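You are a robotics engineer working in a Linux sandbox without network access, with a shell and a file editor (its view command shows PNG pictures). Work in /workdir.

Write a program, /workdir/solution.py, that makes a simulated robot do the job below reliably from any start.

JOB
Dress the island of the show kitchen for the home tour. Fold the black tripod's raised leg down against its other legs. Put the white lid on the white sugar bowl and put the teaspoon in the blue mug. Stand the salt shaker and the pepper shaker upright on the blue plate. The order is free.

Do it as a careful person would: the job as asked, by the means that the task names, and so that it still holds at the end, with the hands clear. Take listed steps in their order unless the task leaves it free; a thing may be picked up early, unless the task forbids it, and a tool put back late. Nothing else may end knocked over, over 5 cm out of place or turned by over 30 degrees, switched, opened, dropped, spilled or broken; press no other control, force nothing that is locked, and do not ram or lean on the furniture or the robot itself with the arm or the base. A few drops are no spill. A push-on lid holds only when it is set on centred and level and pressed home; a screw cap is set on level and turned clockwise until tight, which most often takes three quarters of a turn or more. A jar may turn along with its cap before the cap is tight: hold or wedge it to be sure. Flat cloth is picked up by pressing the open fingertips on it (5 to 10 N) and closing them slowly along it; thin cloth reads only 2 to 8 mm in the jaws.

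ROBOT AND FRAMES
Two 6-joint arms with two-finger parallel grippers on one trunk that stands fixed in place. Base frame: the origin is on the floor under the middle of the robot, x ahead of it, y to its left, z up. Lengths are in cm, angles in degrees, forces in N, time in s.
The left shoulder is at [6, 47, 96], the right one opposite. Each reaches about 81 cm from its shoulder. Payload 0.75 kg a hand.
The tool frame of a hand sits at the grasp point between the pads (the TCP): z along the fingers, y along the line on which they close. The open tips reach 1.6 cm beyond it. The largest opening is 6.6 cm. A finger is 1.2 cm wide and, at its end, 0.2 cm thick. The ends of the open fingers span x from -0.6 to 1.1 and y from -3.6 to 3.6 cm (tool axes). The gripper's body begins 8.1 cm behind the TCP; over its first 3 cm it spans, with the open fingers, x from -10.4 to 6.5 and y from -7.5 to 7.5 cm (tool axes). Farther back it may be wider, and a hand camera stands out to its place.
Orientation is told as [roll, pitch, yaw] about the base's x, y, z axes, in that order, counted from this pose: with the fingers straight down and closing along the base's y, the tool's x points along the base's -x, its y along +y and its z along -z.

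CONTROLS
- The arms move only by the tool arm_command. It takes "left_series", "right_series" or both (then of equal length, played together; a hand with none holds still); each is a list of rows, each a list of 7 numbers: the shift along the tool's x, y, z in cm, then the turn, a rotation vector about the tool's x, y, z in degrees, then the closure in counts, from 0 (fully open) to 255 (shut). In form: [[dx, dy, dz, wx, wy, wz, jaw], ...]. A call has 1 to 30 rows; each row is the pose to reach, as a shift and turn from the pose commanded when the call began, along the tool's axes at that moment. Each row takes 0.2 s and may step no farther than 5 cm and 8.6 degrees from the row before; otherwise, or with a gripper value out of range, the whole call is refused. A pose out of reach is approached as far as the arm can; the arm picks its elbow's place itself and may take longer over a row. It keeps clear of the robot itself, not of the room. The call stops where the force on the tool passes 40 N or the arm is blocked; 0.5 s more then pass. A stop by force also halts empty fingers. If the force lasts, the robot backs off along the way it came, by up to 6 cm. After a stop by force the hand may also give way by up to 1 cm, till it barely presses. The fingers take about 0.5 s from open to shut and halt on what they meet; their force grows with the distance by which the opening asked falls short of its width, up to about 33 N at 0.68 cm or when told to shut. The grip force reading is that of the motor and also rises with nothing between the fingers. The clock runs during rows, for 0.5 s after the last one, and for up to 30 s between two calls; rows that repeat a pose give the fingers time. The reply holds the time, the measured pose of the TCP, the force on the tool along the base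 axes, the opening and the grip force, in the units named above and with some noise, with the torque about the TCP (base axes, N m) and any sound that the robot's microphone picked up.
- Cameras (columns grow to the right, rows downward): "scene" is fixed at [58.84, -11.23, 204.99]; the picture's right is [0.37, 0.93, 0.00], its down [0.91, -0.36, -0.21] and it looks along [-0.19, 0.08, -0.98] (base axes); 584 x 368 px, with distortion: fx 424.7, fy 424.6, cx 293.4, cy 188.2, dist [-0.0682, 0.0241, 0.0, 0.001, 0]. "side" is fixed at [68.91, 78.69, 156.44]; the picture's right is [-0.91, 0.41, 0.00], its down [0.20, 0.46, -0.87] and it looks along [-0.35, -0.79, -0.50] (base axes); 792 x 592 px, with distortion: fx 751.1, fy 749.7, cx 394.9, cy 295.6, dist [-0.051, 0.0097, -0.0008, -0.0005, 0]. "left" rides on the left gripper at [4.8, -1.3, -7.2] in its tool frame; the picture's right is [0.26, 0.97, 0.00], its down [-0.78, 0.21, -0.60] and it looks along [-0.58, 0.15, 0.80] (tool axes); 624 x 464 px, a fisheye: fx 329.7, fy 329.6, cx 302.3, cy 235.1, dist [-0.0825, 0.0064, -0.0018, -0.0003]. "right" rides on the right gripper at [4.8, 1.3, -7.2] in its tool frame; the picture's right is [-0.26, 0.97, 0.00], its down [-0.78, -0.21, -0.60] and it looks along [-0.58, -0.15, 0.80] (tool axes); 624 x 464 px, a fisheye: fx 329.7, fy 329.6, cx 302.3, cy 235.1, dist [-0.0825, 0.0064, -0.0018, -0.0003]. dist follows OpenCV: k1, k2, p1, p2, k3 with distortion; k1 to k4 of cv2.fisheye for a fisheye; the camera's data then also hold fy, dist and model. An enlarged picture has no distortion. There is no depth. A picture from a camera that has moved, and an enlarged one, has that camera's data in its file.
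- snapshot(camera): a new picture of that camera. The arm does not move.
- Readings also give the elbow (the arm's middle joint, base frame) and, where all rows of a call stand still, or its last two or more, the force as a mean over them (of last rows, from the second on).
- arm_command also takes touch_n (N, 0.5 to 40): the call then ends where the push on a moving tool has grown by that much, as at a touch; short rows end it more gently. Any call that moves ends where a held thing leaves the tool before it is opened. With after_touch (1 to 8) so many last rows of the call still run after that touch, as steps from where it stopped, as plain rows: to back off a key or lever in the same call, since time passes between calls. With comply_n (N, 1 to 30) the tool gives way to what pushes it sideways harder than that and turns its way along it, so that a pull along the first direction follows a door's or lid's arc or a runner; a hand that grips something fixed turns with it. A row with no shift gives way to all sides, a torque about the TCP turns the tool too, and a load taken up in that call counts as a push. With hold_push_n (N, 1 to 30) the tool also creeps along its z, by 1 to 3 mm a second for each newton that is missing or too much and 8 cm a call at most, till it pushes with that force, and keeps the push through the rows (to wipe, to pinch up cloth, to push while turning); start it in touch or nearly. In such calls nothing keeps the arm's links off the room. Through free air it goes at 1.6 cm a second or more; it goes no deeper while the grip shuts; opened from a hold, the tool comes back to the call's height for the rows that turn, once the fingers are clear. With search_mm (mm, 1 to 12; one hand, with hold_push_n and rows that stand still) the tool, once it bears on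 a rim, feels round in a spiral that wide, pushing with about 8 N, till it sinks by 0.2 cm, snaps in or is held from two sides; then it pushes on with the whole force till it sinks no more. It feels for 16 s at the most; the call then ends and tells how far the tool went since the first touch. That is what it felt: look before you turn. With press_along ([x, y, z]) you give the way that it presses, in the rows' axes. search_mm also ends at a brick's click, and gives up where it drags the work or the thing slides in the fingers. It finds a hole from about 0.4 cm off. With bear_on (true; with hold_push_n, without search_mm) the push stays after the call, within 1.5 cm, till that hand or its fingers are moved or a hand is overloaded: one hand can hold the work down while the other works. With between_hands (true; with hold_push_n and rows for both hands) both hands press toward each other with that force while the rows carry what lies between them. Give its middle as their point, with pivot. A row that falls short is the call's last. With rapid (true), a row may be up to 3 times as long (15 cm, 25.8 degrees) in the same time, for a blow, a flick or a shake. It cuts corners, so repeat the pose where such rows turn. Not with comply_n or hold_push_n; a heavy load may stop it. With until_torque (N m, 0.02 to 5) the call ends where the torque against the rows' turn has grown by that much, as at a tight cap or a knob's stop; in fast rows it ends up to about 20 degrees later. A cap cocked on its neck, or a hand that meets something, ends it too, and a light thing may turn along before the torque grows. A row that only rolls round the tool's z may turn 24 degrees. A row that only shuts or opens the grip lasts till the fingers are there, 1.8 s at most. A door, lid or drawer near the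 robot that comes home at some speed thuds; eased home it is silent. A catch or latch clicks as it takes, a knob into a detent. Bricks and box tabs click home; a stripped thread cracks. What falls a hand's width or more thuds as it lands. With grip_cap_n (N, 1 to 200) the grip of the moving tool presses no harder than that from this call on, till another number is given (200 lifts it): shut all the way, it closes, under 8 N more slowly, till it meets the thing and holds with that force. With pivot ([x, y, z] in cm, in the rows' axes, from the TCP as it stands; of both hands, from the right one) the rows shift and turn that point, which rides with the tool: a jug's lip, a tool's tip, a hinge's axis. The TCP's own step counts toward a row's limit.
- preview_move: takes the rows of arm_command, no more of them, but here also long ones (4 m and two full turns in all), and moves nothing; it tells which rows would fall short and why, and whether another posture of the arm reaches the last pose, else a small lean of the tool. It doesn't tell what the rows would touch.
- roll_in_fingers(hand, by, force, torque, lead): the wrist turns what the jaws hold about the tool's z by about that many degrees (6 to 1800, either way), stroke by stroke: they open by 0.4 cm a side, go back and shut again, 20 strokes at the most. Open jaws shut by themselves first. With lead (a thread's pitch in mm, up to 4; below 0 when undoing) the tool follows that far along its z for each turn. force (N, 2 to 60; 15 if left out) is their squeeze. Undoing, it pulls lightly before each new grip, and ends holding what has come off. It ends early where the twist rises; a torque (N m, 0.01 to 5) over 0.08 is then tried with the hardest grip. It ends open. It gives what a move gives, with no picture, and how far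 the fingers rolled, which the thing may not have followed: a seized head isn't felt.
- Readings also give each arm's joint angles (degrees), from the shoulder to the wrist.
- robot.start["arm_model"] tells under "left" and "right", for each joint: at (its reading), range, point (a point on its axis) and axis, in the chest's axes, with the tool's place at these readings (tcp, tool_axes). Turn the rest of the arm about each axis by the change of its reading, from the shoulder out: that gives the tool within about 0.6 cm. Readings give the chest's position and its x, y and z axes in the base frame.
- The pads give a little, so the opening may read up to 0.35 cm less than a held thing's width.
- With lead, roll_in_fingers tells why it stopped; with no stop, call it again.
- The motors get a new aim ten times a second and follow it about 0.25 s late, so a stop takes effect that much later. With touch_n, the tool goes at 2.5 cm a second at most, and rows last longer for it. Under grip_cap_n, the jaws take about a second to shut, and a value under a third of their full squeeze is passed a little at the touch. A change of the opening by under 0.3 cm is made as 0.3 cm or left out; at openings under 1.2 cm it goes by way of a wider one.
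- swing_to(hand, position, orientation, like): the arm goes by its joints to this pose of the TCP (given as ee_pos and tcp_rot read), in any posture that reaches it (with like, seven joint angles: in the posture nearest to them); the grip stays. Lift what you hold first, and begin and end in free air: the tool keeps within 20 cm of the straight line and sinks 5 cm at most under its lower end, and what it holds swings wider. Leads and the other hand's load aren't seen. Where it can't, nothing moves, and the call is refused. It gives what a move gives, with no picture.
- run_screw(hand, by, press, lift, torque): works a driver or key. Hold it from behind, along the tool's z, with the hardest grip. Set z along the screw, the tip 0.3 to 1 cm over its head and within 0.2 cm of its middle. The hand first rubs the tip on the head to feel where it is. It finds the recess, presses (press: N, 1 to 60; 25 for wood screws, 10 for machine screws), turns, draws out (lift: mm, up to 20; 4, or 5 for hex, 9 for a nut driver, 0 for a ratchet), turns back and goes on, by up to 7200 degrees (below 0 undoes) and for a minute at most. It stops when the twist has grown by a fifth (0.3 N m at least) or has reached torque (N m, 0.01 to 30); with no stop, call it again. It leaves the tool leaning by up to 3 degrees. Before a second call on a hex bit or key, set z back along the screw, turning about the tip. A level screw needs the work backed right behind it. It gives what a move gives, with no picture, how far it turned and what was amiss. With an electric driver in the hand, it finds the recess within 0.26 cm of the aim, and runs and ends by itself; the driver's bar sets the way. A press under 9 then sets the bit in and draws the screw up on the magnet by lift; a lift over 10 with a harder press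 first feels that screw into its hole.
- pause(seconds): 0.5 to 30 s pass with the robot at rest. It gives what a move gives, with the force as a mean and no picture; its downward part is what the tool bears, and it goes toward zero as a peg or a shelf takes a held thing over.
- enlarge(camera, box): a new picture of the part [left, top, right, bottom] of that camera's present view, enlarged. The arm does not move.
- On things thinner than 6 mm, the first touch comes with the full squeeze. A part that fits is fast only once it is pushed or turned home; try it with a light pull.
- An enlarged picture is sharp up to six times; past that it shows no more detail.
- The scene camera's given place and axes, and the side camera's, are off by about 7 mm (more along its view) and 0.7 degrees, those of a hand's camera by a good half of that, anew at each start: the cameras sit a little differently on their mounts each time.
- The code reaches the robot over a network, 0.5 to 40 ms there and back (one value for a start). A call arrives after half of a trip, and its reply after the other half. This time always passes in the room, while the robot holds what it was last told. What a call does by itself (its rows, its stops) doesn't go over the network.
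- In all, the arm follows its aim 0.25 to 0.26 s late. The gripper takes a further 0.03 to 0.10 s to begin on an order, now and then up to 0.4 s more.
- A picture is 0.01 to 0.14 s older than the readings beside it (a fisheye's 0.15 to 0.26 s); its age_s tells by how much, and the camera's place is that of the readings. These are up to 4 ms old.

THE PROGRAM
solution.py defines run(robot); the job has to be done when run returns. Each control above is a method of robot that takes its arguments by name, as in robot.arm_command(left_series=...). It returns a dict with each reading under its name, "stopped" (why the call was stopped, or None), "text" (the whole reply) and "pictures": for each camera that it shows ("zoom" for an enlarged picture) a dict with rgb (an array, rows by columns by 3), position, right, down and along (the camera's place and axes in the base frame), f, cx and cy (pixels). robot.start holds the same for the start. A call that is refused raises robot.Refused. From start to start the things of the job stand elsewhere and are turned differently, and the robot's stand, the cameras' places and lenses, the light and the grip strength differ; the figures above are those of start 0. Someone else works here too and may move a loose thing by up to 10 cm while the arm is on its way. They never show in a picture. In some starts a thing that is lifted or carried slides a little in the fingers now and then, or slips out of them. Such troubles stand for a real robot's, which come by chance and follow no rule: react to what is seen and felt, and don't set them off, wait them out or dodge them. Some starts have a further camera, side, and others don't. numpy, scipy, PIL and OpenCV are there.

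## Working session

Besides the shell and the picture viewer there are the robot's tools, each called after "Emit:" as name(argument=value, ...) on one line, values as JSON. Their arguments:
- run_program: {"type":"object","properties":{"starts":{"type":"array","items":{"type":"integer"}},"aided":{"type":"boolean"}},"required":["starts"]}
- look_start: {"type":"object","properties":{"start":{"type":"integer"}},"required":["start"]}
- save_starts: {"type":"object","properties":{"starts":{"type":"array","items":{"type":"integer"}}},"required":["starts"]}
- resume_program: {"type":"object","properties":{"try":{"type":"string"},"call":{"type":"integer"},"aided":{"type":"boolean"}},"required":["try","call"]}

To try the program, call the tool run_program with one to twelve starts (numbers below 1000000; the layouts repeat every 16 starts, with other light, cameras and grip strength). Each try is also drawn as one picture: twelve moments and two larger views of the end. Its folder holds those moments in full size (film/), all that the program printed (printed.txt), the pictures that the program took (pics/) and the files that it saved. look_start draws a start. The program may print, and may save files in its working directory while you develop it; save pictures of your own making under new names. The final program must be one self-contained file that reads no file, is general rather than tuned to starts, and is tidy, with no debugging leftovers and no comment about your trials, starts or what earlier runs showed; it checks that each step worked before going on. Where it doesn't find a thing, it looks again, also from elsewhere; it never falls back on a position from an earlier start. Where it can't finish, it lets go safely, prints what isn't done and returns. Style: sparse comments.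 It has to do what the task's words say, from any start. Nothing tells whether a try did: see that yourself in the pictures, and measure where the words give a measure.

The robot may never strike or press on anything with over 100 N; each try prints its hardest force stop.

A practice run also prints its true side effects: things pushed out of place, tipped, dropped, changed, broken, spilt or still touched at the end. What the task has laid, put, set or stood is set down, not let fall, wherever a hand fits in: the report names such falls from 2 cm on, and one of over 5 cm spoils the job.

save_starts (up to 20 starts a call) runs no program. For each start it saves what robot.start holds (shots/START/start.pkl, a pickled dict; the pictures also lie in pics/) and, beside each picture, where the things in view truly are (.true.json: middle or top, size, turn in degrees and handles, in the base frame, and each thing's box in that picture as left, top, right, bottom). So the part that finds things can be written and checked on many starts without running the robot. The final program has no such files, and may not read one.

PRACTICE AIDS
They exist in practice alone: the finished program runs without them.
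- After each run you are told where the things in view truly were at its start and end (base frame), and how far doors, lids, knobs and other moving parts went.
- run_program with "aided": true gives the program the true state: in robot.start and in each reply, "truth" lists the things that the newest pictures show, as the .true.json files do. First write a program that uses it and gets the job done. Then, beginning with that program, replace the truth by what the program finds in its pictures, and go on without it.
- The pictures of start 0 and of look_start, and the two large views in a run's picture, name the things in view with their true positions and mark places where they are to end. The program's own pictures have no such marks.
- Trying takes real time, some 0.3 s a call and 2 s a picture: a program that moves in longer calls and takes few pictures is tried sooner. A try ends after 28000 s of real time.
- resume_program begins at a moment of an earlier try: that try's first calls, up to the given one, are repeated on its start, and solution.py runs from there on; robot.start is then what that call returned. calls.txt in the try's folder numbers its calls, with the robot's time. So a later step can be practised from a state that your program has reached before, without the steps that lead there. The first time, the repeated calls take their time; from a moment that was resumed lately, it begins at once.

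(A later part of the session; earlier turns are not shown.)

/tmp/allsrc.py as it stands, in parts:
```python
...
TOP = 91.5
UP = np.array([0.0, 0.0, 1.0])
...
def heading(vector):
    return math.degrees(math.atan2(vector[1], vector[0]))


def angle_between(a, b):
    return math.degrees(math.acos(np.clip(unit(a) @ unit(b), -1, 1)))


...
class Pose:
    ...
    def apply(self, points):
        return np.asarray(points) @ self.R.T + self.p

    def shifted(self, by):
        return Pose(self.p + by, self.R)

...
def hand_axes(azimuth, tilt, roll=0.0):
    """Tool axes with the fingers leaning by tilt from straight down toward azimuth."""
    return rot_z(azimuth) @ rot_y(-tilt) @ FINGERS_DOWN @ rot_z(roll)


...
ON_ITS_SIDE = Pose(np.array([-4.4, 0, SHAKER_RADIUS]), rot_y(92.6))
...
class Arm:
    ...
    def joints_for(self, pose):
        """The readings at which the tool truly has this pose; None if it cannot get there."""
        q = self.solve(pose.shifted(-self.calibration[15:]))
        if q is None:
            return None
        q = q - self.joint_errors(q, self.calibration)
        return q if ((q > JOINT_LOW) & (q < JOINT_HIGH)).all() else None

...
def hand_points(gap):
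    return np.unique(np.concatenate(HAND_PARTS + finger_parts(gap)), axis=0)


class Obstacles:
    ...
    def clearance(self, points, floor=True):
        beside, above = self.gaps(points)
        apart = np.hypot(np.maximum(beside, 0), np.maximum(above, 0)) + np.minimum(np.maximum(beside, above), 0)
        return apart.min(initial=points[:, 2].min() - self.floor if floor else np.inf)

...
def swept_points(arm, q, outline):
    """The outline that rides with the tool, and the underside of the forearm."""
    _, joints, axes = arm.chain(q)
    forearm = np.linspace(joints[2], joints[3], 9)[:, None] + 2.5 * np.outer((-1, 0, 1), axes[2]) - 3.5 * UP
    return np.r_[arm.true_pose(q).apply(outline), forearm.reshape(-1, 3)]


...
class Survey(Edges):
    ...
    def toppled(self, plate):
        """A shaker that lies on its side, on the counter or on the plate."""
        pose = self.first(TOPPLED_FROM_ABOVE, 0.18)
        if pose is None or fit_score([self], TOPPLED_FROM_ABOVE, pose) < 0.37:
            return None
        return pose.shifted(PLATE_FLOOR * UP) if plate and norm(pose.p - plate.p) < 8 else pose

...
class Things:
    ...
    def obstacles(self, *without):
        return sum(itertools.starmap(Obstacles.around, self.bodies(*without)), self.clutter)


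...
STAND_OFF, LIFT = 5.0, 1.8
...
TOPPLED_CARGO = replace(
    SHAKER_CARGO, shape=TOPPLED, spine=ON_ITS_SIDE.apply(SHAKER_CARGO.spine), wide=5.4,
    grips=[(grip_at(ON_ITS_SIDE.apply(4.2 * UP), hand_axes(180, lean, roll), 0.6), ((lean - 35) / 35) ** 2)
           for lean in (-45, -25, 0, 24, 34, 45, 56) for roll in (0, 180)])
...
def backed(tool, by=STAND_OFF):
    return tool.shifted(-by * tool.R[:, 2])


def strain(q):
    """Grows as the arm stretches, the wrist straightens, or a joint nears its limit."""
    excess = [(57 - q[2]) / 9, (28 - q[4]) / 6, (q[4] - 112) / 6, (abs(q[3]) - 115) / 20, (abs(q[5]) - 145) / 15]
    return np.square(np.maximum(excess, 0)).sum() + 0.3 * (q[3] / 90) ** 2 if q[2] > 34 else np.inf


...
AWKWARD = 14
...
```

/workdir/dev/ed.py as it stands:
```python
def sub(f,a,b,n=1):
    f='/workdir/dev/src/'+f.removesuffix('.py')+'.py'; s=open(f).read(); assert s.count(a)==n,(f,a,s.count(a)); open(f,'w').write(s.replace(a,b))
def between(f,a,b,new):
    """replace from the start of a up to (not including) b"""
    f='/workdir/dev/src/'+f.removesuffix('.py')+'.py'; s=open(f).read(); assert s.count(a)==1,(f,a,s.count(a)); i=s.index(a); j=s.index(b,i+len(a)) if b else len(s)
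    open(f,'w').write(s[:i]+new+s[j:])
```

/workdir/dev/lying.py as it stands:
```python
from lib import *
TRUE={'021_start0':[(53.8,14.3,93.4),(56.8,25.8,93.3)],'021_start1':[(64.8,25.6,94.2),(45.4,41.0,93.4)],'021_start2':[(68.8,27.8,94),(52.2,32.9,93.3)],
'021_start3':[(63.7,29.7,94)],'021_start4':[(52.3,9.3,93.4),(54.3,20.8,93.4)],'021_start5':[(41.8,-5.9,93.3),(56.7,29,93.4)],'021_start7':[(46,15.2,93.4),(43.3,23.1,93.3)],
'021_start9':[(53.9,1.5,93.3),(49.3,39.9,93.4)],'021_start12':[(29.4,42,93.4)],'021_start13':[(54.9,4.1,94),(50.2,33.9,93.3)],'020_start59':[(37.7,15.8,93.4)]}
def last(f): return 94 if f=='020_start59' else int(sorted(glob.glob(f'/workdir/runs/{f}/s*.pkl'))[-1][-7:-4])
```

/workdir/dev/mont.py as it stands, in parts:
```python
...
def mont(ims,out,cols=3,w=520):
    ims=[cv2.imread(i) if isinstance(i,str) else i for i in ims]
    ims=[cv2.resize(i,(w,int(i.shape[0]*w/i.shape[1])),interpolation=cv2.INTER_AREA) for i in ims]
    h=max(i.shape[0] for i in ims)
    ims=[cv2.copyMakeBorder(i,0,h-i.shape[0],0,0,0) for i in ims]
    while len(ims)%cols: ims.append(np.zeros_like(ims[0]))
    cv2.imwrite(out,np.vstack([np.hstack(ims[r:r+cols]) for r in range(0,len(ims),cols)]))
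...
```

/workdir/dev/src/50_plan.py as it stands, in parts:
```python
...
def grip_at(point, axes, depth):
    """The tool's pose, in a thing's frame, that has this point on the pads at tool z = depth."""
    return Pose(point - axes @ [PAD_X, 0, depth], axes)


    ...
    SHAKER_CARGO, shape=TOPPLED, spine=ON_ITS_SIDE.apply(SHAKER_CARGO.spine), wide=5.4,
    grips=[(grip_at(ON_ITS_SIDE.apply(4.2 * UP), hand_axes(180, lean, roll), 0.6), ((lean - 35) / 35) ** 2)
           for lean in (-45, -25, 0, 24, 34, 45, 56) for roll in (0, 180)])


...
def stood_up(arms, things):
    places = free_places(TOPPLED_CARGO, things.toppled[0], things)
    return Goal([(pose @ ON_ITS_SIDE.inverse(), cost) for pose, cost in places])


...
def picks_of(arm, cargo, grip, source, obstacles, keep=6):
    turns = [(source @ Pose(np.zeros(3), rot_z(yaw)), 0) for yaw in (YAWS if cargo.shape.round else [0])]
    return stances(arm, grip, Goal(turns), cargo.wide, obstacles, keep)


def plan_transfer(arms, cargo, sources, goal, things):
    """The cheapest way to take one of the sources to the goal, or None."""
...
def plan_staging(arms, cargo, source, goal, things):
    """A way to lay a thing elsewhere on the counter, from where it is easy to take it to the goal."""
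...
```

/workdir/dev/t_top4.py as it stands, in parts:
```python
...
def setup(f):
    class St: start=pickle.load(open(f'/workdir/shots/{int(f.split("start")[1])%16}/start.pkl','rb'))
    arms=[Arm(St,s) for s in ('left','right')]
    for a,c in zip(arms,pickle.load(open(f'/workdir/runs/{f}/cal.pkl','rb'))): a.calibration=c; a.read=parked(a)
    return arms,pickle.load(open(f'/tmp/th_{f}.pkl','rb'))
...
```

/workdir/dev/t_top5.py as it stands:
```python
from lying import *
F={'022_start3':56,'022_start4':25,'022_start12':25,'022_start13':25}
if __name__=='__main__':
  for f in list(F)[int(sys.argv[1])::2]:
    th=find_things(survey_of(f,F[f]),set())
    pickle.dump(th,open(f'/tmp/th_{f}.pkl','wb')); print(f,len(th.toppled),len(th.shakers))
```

View /workdir/dev/m.png

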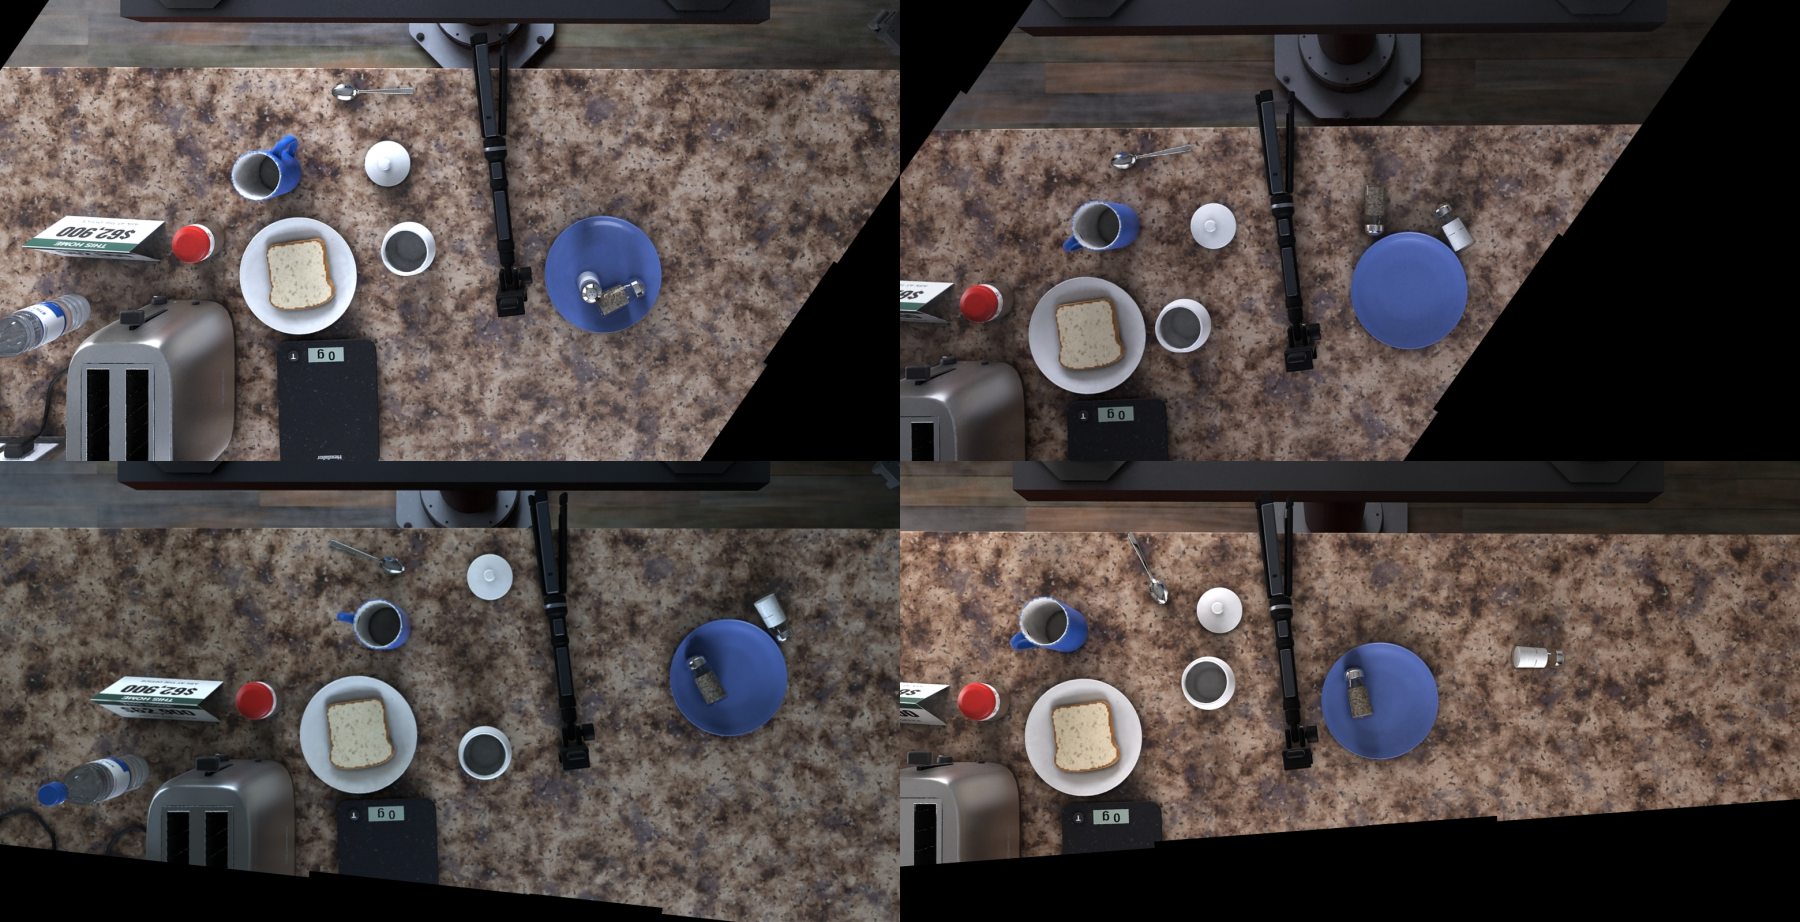

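```bash
cd /workdir/dev; cat > t_top6.py <<'E'
from t_top4 import *
from t_top5 import F
for f in list(F)+['021_start1','021_start2','021_start3','021_start13']:
    arms,th=setup(f)
    for src in th.toppled:
        print(f,src.p,round(heading(src.R[:,0])))
        obs=th.obstacles(src); hand=hand_points(TOPPLED_CARGO.wide)
        for a in arms:
            for k,(gr,c) in enumerate(TOPPLED_CARGO.grips):
                tool=src@gr; q=a.joints_for(tool)
                if q is None or strain(q)==np.inf: continue
                js=[q,a.joints_for(backed(tool)),a.joints_for(tool.shifted(LIFT*UP))]
                if any(j is None for j in js): print('   ',a.side,k,'none'); continue
                print('   ',a.side,(-45, -25, 0, 24, 34, 45, 56)[k//2],k%2,'strain %.1f'%max(map(strain,js)),'clear',np.array([obs.clearance(swept_points(a,j,hand),floor=False) for j in js]),'low %.1f'%(tool.apply(hand)[hand[:,2]<-3,2].min()-TOP))
E
python t_top6.py
```

```text
022_start3 [66.79 31.29 92.1 ] 115
    left 34 0 strain 4.3 clear [0.01 3.52 1.08] low 5.0
    left 34 1 strain 3.2 clear [-0.    3.52  1.08] low 4.1
    left 45 0 strain 0.4 clear [0.05 2.95 1.06] low 3.6
    left 45 1 strain 0.2 clear [0.02 2.95 1.06] low 1.3
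    left 56 0 strain 0.1 clear [0.06 2.29 1.05] low 1.7
    left 56 1 strain 0.1 clear [-0.15  2.29  1.05] low -1.5
022_start4 [55.24 19.49 91.5 ] -149
    left 5 none
    left 24 0 strain 0.1 clear [0.11 3.82 0.93] low 5.2
    left 24 1 strain 0.0 clear [0.17 3.82 0.93] low 5.0
    left 34 0 strain 0.0 clear [0.13 3.69 0.92] low 4.4
    left 34 1 strain 0.0 clear [0.13 3.69 0.92] low 3.5
    left 45 0 strain 0.1 clear [0.08 3.45 0.92] low 3.0
    left 45 1 strain 0.1 clear [0.08 3.39 0.92] low 0.7
    left 56 0 strain 0.1 clear [0.05 2.03 0.87] low 1.1
    left 56 1 strain 0.1 clear [0.05 1.61 0.87] low -2.1
022_start4 [52.58  6.14 91.5 ] 2
    left -45 0 strain 0.1 clear [3.14 7.32 3.43] low 0.7
    left -45 1 strain 0.1 clear [3.14 7.32 3.43] low 3.0
    left -25 0 strain 2.6 clear [3.31 6.57 3.47] low 5.0
    left -25 1 strain 3.7 clear [3.3  6.57 3.47] low 5.1
022_start12 [53.8  45.71 92.1 ] -151
    left 2 none
    left 3 none
    left 0 0 strain 0.0 clear [0.21 4.66 1.76] low 7.1
    left 0 1 strain 0.2 clear [0.21 4.66 1.76] low 7.1
    left 24 0 strain 0.0 clear [0.07 3.99 1.66] low 5.8
    left 24 1 strain 0.0 clear [0.07 3.99 1.66] low 5.6
    left 34 0 strain 0.0 clear [0.07 3.53 1.69] low 5.0
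    left 34 1 strain 0.0 clear [0.07 3.53 1.69] low 4.1
    left 45 0 strain 0.1 clear [0.11 2.95 1.76] low 3.6
    left 45 1 strain 0.1 clear [0.11 2.95 1.76] low 1.3
    left 56 0 strain 0.2 clear [0.19 2.29 1.81] low 1.7
    left 56 1 strain 0.3 clear [0.12 2.29 1.71] low -1.5
022_start12 [43.63 57.55 91.5 ] 31
    left -45 0 strain 2.8 clear [-0.41  3.    0.61] low 0.7
    left -45 1 strain 2.7 clear [-0.41  3.    0.61] low 3.0
    left -25 0 strain 0.4 clear [-0.52  3.47  0.59] low 5.0
    left -25 1 strain 0.0 clear [-0.52  3.47  0.59] low 5.1
    left 0 0 strain 2.0 clear [-0.36  3.91  0.71] low 6.5
    left 0 1 strain 0.0 clear [-0.36  3.91  0.71] low 6.5
    left 24 1 strain 0.0 clear [-0.63  3.34  0.57] low 5.0
    left 34 1 strain 1.6 clear [-0.58  2.92  0.6 ] low 3.5
    left 11 none
022_start13 [56.27  3.22 92.1 ] -167
    left 56 0 strain inf clear [0.19 2.29 1.89] low 1.7
    left 56 1 strain 6.3 clear [0.12 2.29 1.79] low -1.5
    right 56 0 strain 4.0 clear [0.19 2.29 1.89] low 1.7
    right 56 1 strain 3.0 clear [0.12 2.29 1.79] low -1.5
022_start13 [50.31 34.27 91.5 ] 89
    left -45 0 strain 0.1 clear [1.85 2.25 2.9 ] low 0.7
    left -45 1 strain 0.1 clear [7.29 6.62 8.03] low 3.0
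    left -25 0 strain 0.0 clear [5.4  8.58 6.8 ] low 5.0
    left -25 1 strain 0.0 clear [ 9.99 11.23 10.87] low 5.1
    left 0 0 strain 0.0 clear [11.54 15.92 13.07] low 6.5
    left 0 1 strain 0.0 clear [13.84 17.07 14.89] low 6.5
    left 24 0 strain 0.0 clear [16.5  18.9  16.56] low 5.2
    left 24 1 strain 0.0 clear [16.53 18.9  16.56] low 5.0
    left 34 0 strain 0.1 clear [16.43 19.49 16.47] low 4.4
    left 34 1 strain 0.1 clear [16.43 19.49 16.47] low 3.5
    left 45 0 strain 0.1 clear [16.35 20.06 16.41] low 3.0
    left 45 1 strain 0.1 clear [16.35 20.06 16.41] low 0.7
    left 56 0 strain 0.1 clear [16.31 20.54 16.39] low 1.1
    left 56 1 strain 0.1 clear [16.31 20.54 16.39] low -2.1
021_start1 [45.82 41.18 91.5 ] -141
    left -45 0 strain 2.9 clear [5.25 7.13 5.97] low 0.7
    left -45 1 strain 2.8 clear [5.34 7.3  6.11] low 3.0
    left -25 0 strain 0.0 clear [5.94 8.26 6.94] low 5.0
    left -25 1 strain 0.0 clear [6.06 8.38 7.11] low 5.1
    left 0 0 strain 0.0 clear [6.76 8.96 7.58] low 6.5
    left 0 1 strain 0.0 clear [6.86 8.96 7.66] low 6.5
    left 24 0 strain 0.0 clear [7.27 9.48 7.93] low 5.2
    left 24 1 strain 0.0 clear [7.34 9.48 7.95] low 5.0
    left 34 0 strain 0.1 clear [7.45 9.56 7.98] low 4.4
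    left 34 1 strain 0.1 clear [7.5  9.56 7.99] low 3.5
    left 45 0 strain 0.1 clear [7.61 9.64 8.04] low 3.0
    left 45 1 strain 0.1 clear [7.64 9.64 8.04] low 0.7
    left 56 0 strain 0.2 clear [7.77 9.71 8.07] low 1.1
    left 56 1 strain 0.2 clear [7.76 9.71 8.07] low -2.1
021_start1 [65.66 25.85 92.1 ] -61
    left -45 0 strain 0.1 clear [0.72 3.85 1.58] low 1.3
    left -45 1 strain 0.1 clear [0.74 4.35 2.05] low 3.6
    left -25 0 strain inf clear [0.57 5.11 2.13] low 5.6
021_start2 [52.03 33.49 91.5 ] -144
    left 1 none
    left -25 0 strain 5.8 clear [0.89 3.48 2.13] low 5.0
    left -25 1 strain 4.5 clear [1.14 3.48 2.2 ] low 5.1
    left 0 0 strain 0.0 clear [1.43 4.44 2.22] low 6.5
    left 0 1 strain 0.0 clear [1.52 4.44 2.22] low 6.5
    left 24 0 strain 0.0 clear [1.71 4.92 2.2 ] low 5.2
    left 24 1 strain 0.0 clear [1.76 4.92 2.2 ] low 5.0
    left 34 0 strain 0.1 clear [1.75 5.08 2.26] low 4.4
    left 34 1 strain 0.1 clear [1.78 5.08 2.26] low 3.5
    left 45 0 strain 0.1 clear [1.8  5.23 2.3 ] low 3.0
    left 45 1 strain 0.1 clear [1.83 5.23 2.3 ] low 0.7
    left 56 0 strain 0.2 clear [1.88 5.25 2.23] low 1.1
    left 56 1 strain 0.2 clear [1.88 5.25 2.23] low -2.1
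021_start2 [68.99 28.86 92.1 ] 6
    left -45 0 strain 0.0 clear [0.81 1.51 1.68] low 1.3
    left -45 1 strain 0.0 clear [0.81 4.07 2.55] low 3.6
021_start3 [63.97 29.66 92.1 ] 116
    left 24 0 strain 2.9 clear [0.77 4.77 2.57] low 5.8
    left 24 1 strain 2.0 clear [0.77 4.77 2.57] low 5.6
    left 34 0 strain 0.1 clear [0.77 4.3  2.57] low 5.0
    left 34 1 strain 0.0 clear [0.77 4.3  2.57] low 4.1
    left 45 0 strain 0.1 clear [0.81 3.68 2.61] low 3.6
    left 45 1 strain 0.1 clear [0.81 3.6  2.61] low 1.3
    left 56 0 strain 0.2 clear [0.42 2.84 1.56] low 1.7
    left 56 1 strain 0.2 clear [0.71 2.69 2.42] low -1.5
021_start13 [55.4   4.28 92.1 ] -178
    left 34 1 strain inf clear [0.28 3.58 1.89] low 4.1
    left 45 0 strain 1.3 clear [0.37 2.96 1.94] low 3.6
    left 45 1 strain 0.8 clear [0.37 2.96 1.94] low 1.3
    left 56 0 strain 0.1 clear [0.48 2.29 2.04] low 1.7
    left 56 1 strain 0.1 clear [0.17 2.29 1.92] low -1.5
021_start13 [50.94 34.09 91.5 ] 89
    left -45 0 strain 0.3 clear [1.55 2.24 2.71] low 0.7
    left -45 1 strain 0.2 clear [6.96 6.32 7.73] low 3.0
    left -25 0 strain 0.0 clear [5.1  8.51 6.56] low 5.0
    left -25 1 strain 0.0 clear [ 9.71 11.01 10.62] low 5.1
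    left 0 0 strain 0.0 clear [11.35 15.78 12.9 ] low 6.5
    left 0 1 strain 0.0 clear [13.6  16.89 14.67] low 6.5
    left 24 0 strain 0.0 clear [16.23 18.64 16.28] low 5.2
    left 24 1 strain 0.0 clear [16.25 18.64 16.28] low 5.0
    left 34 0 strain 0.1 clear [16.14 19.22 16.19] low 4.4
    left 34 1 strain 0.1 clear [16.14 19.22 16.19] low 3.5
    left 45 0 strain 0.1 clear [16.06 19.8  16.12] low 3.0
    left 45 1 strain 0.1 clear [16.06 19.8  16.12] low 0.7
    left 56 0 strain 0.1 clear [16.02 20.28 16.1 ] low 1.1
    left 56 1 strain 0.1 clear [16.02 20.28 16.1 ] low -2.1
```

```bash
cd /workdir/dev; python - <<'E'
from ed import *
sub('50_plan.py','''    grips=[(grip_at(ON_ITS_SIDE.apply(4.2 * UP), hand_axes(180, lean, roll), 0.6), ((lean - 35) / 35) ** 2)
           for lean in (-45, -25, 0, 24, 34, 45, 56) for roll in (0, 180)])
''','''    grips=[(grip_at(ON_ITS_SIDE.apply(4.2 * UP), hand_axes(180, lean, roll), depth), (lean / 35 - 1) ** 2 + 3 * depth)
           for lean in (-45, -25, 0, 24, 34, 45, 56) for roll in (0, 180) for depth in (0.6, 1.2)])
''')
E
cat > t_top7.py <<'E'
from t_top4 import *
from t_top5 import F
for f in (list(F)+list(TRUE))[int(sys.argv[1])::2]:
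    arms,th=setup(f)
    for k in range(len(th.toppled)):
        th.toppled=th.toppled[::-1]; src=th.toppled[0]
        t=time.time(); g=stood_up(arms,th); pl=plan_transfer(arms,TOPPLED_CARGO,[src],g,th)
        npk=sum(len(picks_of(a,TOPPLED_CARGO,gr,src,th.obstacles(src))) for a in arms for gr,c in TOPPLED_CARGO.grips)
        idx=lambda p:[i for i,(gr,c) in enumerate(TOPPLED_CARGO.grips) if gr is p.grip][0]
        out=pl and (pl.arm.side,float(round(pl.cost,1)),round(angle_between((pl.source@pl.grip).R[:,2],-UP)),idx(pl)%2,(pl.place.thing@ON_ITS_SIDE).p)
        st=None
        if pl is None or pl.cost>AWKWARD:
            st=plan_staging(arms,TOPPLED_CARGO,src,g,th); st=st and (st.arm.side,float(round(st.cost,1)),idx(st)%2,st.place.thing.p,round(heading(st.place.thing.R[:,0])))
        print(f,src.p,round(heading(src.R[:,0])),'places',len(g.places),'picks',npk,out,st,round(time.time()-t),flush=True)
E
(python t_top7.py 0 > /tmp/a0 & python t_top7.py 1 > /tmp/a1; wait); cat /tmp/a0 /tmp/a1
```

```text
022_start3 [66.79 31.29 92.1 ] 115 places 156 picks 2 ('left', 12.8, 34, 1, array([70.79, 47.29, 91.7 ])) None 2
022_start12 [43.63 57.55 91.5 ] 31 places 119 picks 0 None None 10
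022_start12 [53.8  45.71 92.1 ] -151 places 134 picks 9 ('left', 8.3, 34, 1, array([53.8 , 33.71, 91.7 ])) None 4
021_start0 [53.85 14.37 91.5 ] 0 places 74 picks 8 None ('left', 8.7, 0, array([46.85, 26.37, 91.7 ]), 90) 8
021_start0 [56.86 26.1  91.5 ] -86 places 282 picks 8 None ('left', 7.4, 0, array([49.86, 26.1 , 91.7 ]), -116) 19
021_start2 [68.99 28.86 92.1 ] 6 places 150 picks 4 None ('left', 16.1, 0, array([54.99, 44.86, 91.7 ]), -84) 5
021_start2 [52.03 33.49 91.5 ] -144 places 200 picks 21 ('left', 2.7, 34, 0, array([52.03, 33.49, 91.7 ])) None 6
021_start4 [52.38  9.85 91.5 ] 56 places 33 picks 0 None None 2
021_start4 [54.32 21.38 91.5 ] 175 places 145 picks 15 ('left', 2.5, 34, 0, array([54.32, 21.38, 91.7 ])) None 3
021_start7 [46.06 15.04 91.5 ] 172 places 35 picks 0 None None 2
021_start7 [43.28 22.75 91.5 ] -75 places 59 picks 17 ('left', 3.2, 24, 0, array([47.28, 26.75, 91.7 ])) None 2
021_start12 [29.21 42.15 91.5 ] 126 places 140 picks 18 ('left', 3.7, 45, 0, array([33.21, 50.15, 91.7 ])) None 4
020_start59 [37.8  15.79 91.5 ] -52 places 138 picks 8 ('left', 10.1, 24, 0, array([41.8 , 15.79, 91.7 ])) None 2
022_start4 [52.58  6.14 91.5 ] 2 places 32 picks 8 None None 4
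022_start4 [55.24 19.49 91.5 ] -149 places 138 picks 7 ('left', 8.6, 34, 1, array([55.24, 23.49, 91.7 ])) None 3
022_start13 [50.31 34.27 91.5 ] 89 places 386 picks 26 ('left', 2.6, 34, 0, array([50.31, 34.27, 91.7 ])) None 14
022_start13 [56.27  3.22 92.1 ] -167 places 69 picks 1 ('right', 11.9, 56, 1, array([42.27, -0.78, 91.7 ])) None 1
021_start1 [65.66 25.85 92.1 ] -61 places 127 picks 4 None None 5
021_start1 [45.82 41.18 91.5 ] -141 places 338 picks 24 ('left', 2.5, 34, 0, array([45.82, 41.18, 91.7 ])) None 13
021_start3 [63.97 29.66 92.1 ] 116 places 119 picks 14 ('left', 5.9, 45, 0, array([49.97, 33.66, 91.7 ])) None 2
021_start5 [41.8  -6.03 91.5 ] -17 places 151 picks 0 None None 12
021_start5 [56.77 28.92 91.5 ] -154 places 298 picks 0 None None 19
021_start9 [53.99  1.23 91.5 ] 44 places 164 picks 0 None None 7
021_start9 [49.3  39.68 91.5 ] -7 places 142 picks 6 ('left', 8.4, 24, 0, array([49.3 , 39.68, 91.7 ])) None 2
021_start13 [50.94 34.09 91.5 ] 89 places 384 picks 26 ('left', 2.6, 34, 0, array([50.94, 34.09, 91.7 ])) None 8
021_start13 [55.4   4.28 92.1 ] -178 places 91 picks 6 ('left', 7.5, 56, 0, array([41.4 ,  4.28, 91.7 ])) None 1
```

```bash
cd /workdir/dev; cat > t_top6.py <<'E'
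from t_top4 import *
for f,i in [('022_start12',1),('021_start4',None),('021_start7',None),('021_start5',None),('021_start9',None),('022_start4',None),('021_start1',None)]:
    arms,th=setup(f)
    for src in th.toppled:
        obs=th.obstacles(src); out=[]
        for wide in (5.4,4.8):
          hand=hand_points(wide); best=[]
          for a in arms:
            for k,(gr,c) in enumerate(TOPPLED_CARGO.grips):
                tool=src@gr; q=a.joints_for(tool)
                if q is None or strain(q)==np.inf: continue
                js=[q,a.joints_for(backed(tool)),a.joints_for(tool.shifted(LIFT*UP))]
                if any(j is None for j in js): continue
                low=tool.apply(hand)[hand[:,2]<-3,2].min()-TOP
                if low>0.5: best.append((round(min(obs.clearance(swept_points(a,j,hand),floor=False) for j in js),2),a.side[0],(-45, -25, 0, 24, 34, 45, 56)[k//4],k//2%2,k%2))
          out.append(sorted(best)[-2:])
        print(f,src.p,round(heading(src.R[:,0])),str(out).replace('np.float64',''))
E
python t_top6.py; python - <<'E'
from lying import *
ims=[]
for f in ['021_start4','021_start7','021_start5','021_start9','021_start1']:
    im=cv2.imread(f'/workdir/runs/{f}/s{last(f):03d}.jpg'); ims.append(im[50:700,600:1400])
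mont(ims,'/workdir/dev/m.png',3,600)
E
```

```text
022_start12 [53.8  45.71 92.1 ] -151 [[((0.81), 'l', 0, 0, 1), ((0.81), 'l', 0, 1, 1)], [((0.81), 'l', 0, 0, 1), ((0.81), 'l', 0, 1, 1)]]
022_start12 [43.63 57.55 91.5 ] 31 [[((0.02), 'l', -45, 0, 1), ((0.02), 'l', -45, 1, 1)], [((0.02), 'l', -45, 0, 1), ((0.02), 'l', -45, 1, 1)]]
021_start4 [54.32 21.38 91.5 ] 175 [[((3.11), 'l', 45, 1, 1), ((3.14), 'l', 56, 0, 1)], [((3.28), 'l', 24, 1, 1), ((3.31), 'l', 56, 0, 1)]]
021_start4 [52.38  9.85 91.5 ] 56 [[], []]
021_start7 [43.28 22.75 91.5 ] -75 [[((4.67), 'l', -25, 0, 1), ((4.67), 'l', -25, 1, 1)], [((4.67), 'l', -25, 0, 1), ((4.67), 'l', -25, 1, 1)]]
021_start7 [46.06 15.04 91.5 ] 172 [[((0.07), 'l', 0, 0, 0), ((0.07), 'l', 0, 0, 1)], [((0.1), 'l', 0, 0, 0), ((0.13), 'l', 0, 0, 1)]]
021_start5 [56.77 28.92 91.5 ] -154 [[((-0.49), 'l', 0, 1, 1), ((-0.49), 'l', 56, 0, 1)], [((-0.43), 'l', 45, 1, 1), ((-0.42), 'l', 45, 0, 1)]]
021_start5 [41.8  -6.03 91.5 ] -17 [[((-1.17), 'r', -45, 0, 1), ((-1.17), 'r', -45, 1, 1)], [((-0.91), 'l', -45, 0, 1), ((-0.91), 'r', -45, 0, 1)]]
021_start9 [49.3  39.68 91.5 ] -7 [[((1.8), 'l', -25, 1, 0), ((2.12), 'l', -25, 1, 1)], [((1.95), 'l', -25, 1, 0), ((2.26), 'l', -25, 1, 1)]]
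021_start9 [53.99  1.23 91.5 ] 44 [[((-1.83), 'r', -45, 1, 0), ((-1.59), 'r', -45, 1, 1)], [((-1.83), 'r', -45, 1, 0), ((-1.5), 'r', -45, 1, 1)]]
022_start4 [55.24 19.49 91.5 ] -149 [[((0.4), 'l', 24, 1, 1), ((0.44), 'l', 56, 0, 1)], [((0.59), 'l', 45, 1, 1), ((0.63), 'l', 56, 0, 1)]]
022_start4 [52.58  6.14 91.5 ] 2 [[((3.56), 'l', -25, 0, 1), ((3.56), 'l', -25, 1, 1)], [((3.63), 'l', -25, 0, 1), ((3.63), 'l', -25, 1, 1)]]
021_start1 [45.82 41.18 91.5 ] -141 [[((7.93), 'l', 45, 1, 1), ((7.98), 'l', 56, 0, 1)], [((8.19), 'l', 45, 1, 1), ((8.26), 'l', 56, 0, 1)]]
021_start1 [65.66 25.85 92.1 ] -61 [[((1.16), 'l', -25, 0, 1), ((1.17), 'l', -45, 1, 1)], [((1.23), 'l', -25, 0, 1), ((1.24), 'l', -45, 1, 1)]]
```

View /workdir/dev/m.png

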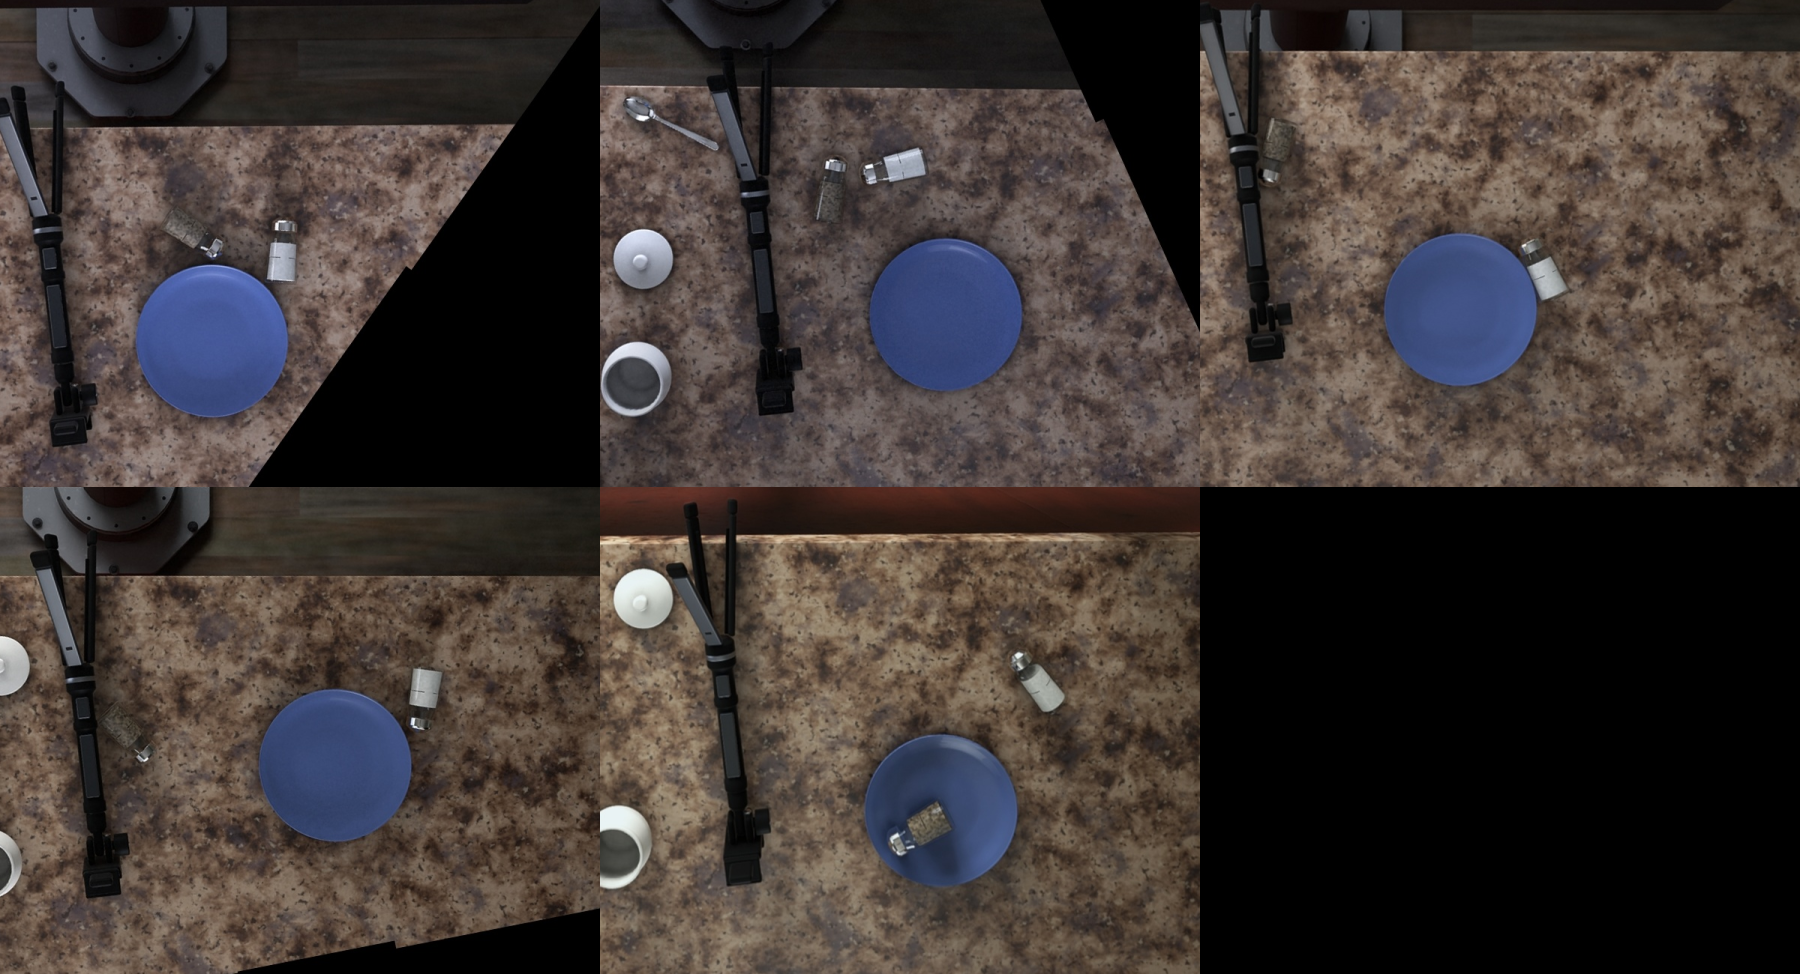

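```bash
cd /workdir; cat dev/build.sh; cat dev/t_tip.py dev/t_tipall.py; dev/build.sh dev/t_log.py dev/t_tip.py dev/t_tipall.py; wc -l solution.py
```

```text
#!/bin/bash
cd /workdir; cat dev/src/[0-9]*.py "$@" > solution.py; python -c "import solution"


# ---- practice only: tip both shakers over
def _tip(job):
    rng = np.random.default_rng(int(job.scene.rgb.sum()) % 100000)
    for k in range(2):
        job.survey(); things = job.things
        loose = things.loose_shakers()
        if not loose: break
        source = loose[int(rng.integers(len(loose)))]
        on = k == 1 and rng.random() < 0.6
        for _ in range(12):
            d = rng.uniform(0, 360)
            if on: spot = things.plate.p + rot_z(d) @ [-rng.uniform(0, 4), 0, PLATE_FLOOR]
            else:
                places = [p for p, c in free_places(TOPPLED_CARGO, Pose(source.p + [4, 0, 0]), replace(things, shakers=[s for s in things.shakers if s is not source])) if c < 1.2 and p.p[0] > things.tripod.p[0] - 3]
                if not places: continue
                p = places[int(rng.integers(len(places)))]; d = heading(p.R[:, 0]); spot = p.apply([-4, 0, 0])
            goal = Goal([(Pose(spot + 1.7 * UP, rot_z(d) @ rot_y(35) @ rot_z(y)), 0) for y in YAWS], hover=3.0)
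            plan = plan_transfer(job.arms, SHAKER_CARGO, [source], goal, things)
            if plan and plan.cost < 12: break
        else: continue
        _log("TIP", spot, d, on)
        try:
            load = job.take(SHAKER_CARGO, plan); arm = load.arm
            place, path = plan_delivery(arm, load.cargo, load.held.inverse(), goal, job.obstacles)
            arm.follow(path); arm.move(load.tool_for(place.thing), step=0.5); job.let_go(load)
        except MISHAPS as m:
            print(m); job.recover()
        job.robot.pause(seconds=6)
def _work(job):
    for arm in job.arms: arm.swing(parked(arm))
    job.calibrate()
    job.vain_searches = 9
    _tip(job)
    if TIP_ONLY: job.survey(); return
    job.vain_searches = 0
    tries = collections.Counter()
    while True:
        job.survey()
        steps = job.open_steps()
        name = next((name for name, action in steps.items() if ("shaker" in name or "leg" in name) and action and tries[name] < MOST_TRIES), None)
        if name is None: return
        tries[name] += 1
        try: steps[name]()
        except MISHAPS as mishap:
            print(f"Trying to {name}: {mishap}"); job.recover()
Job.work = _work
TIP_ONLY = False
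SEARCH_VIEWS = SEARCH_VIEWS[:1]
2099 solution.py
```

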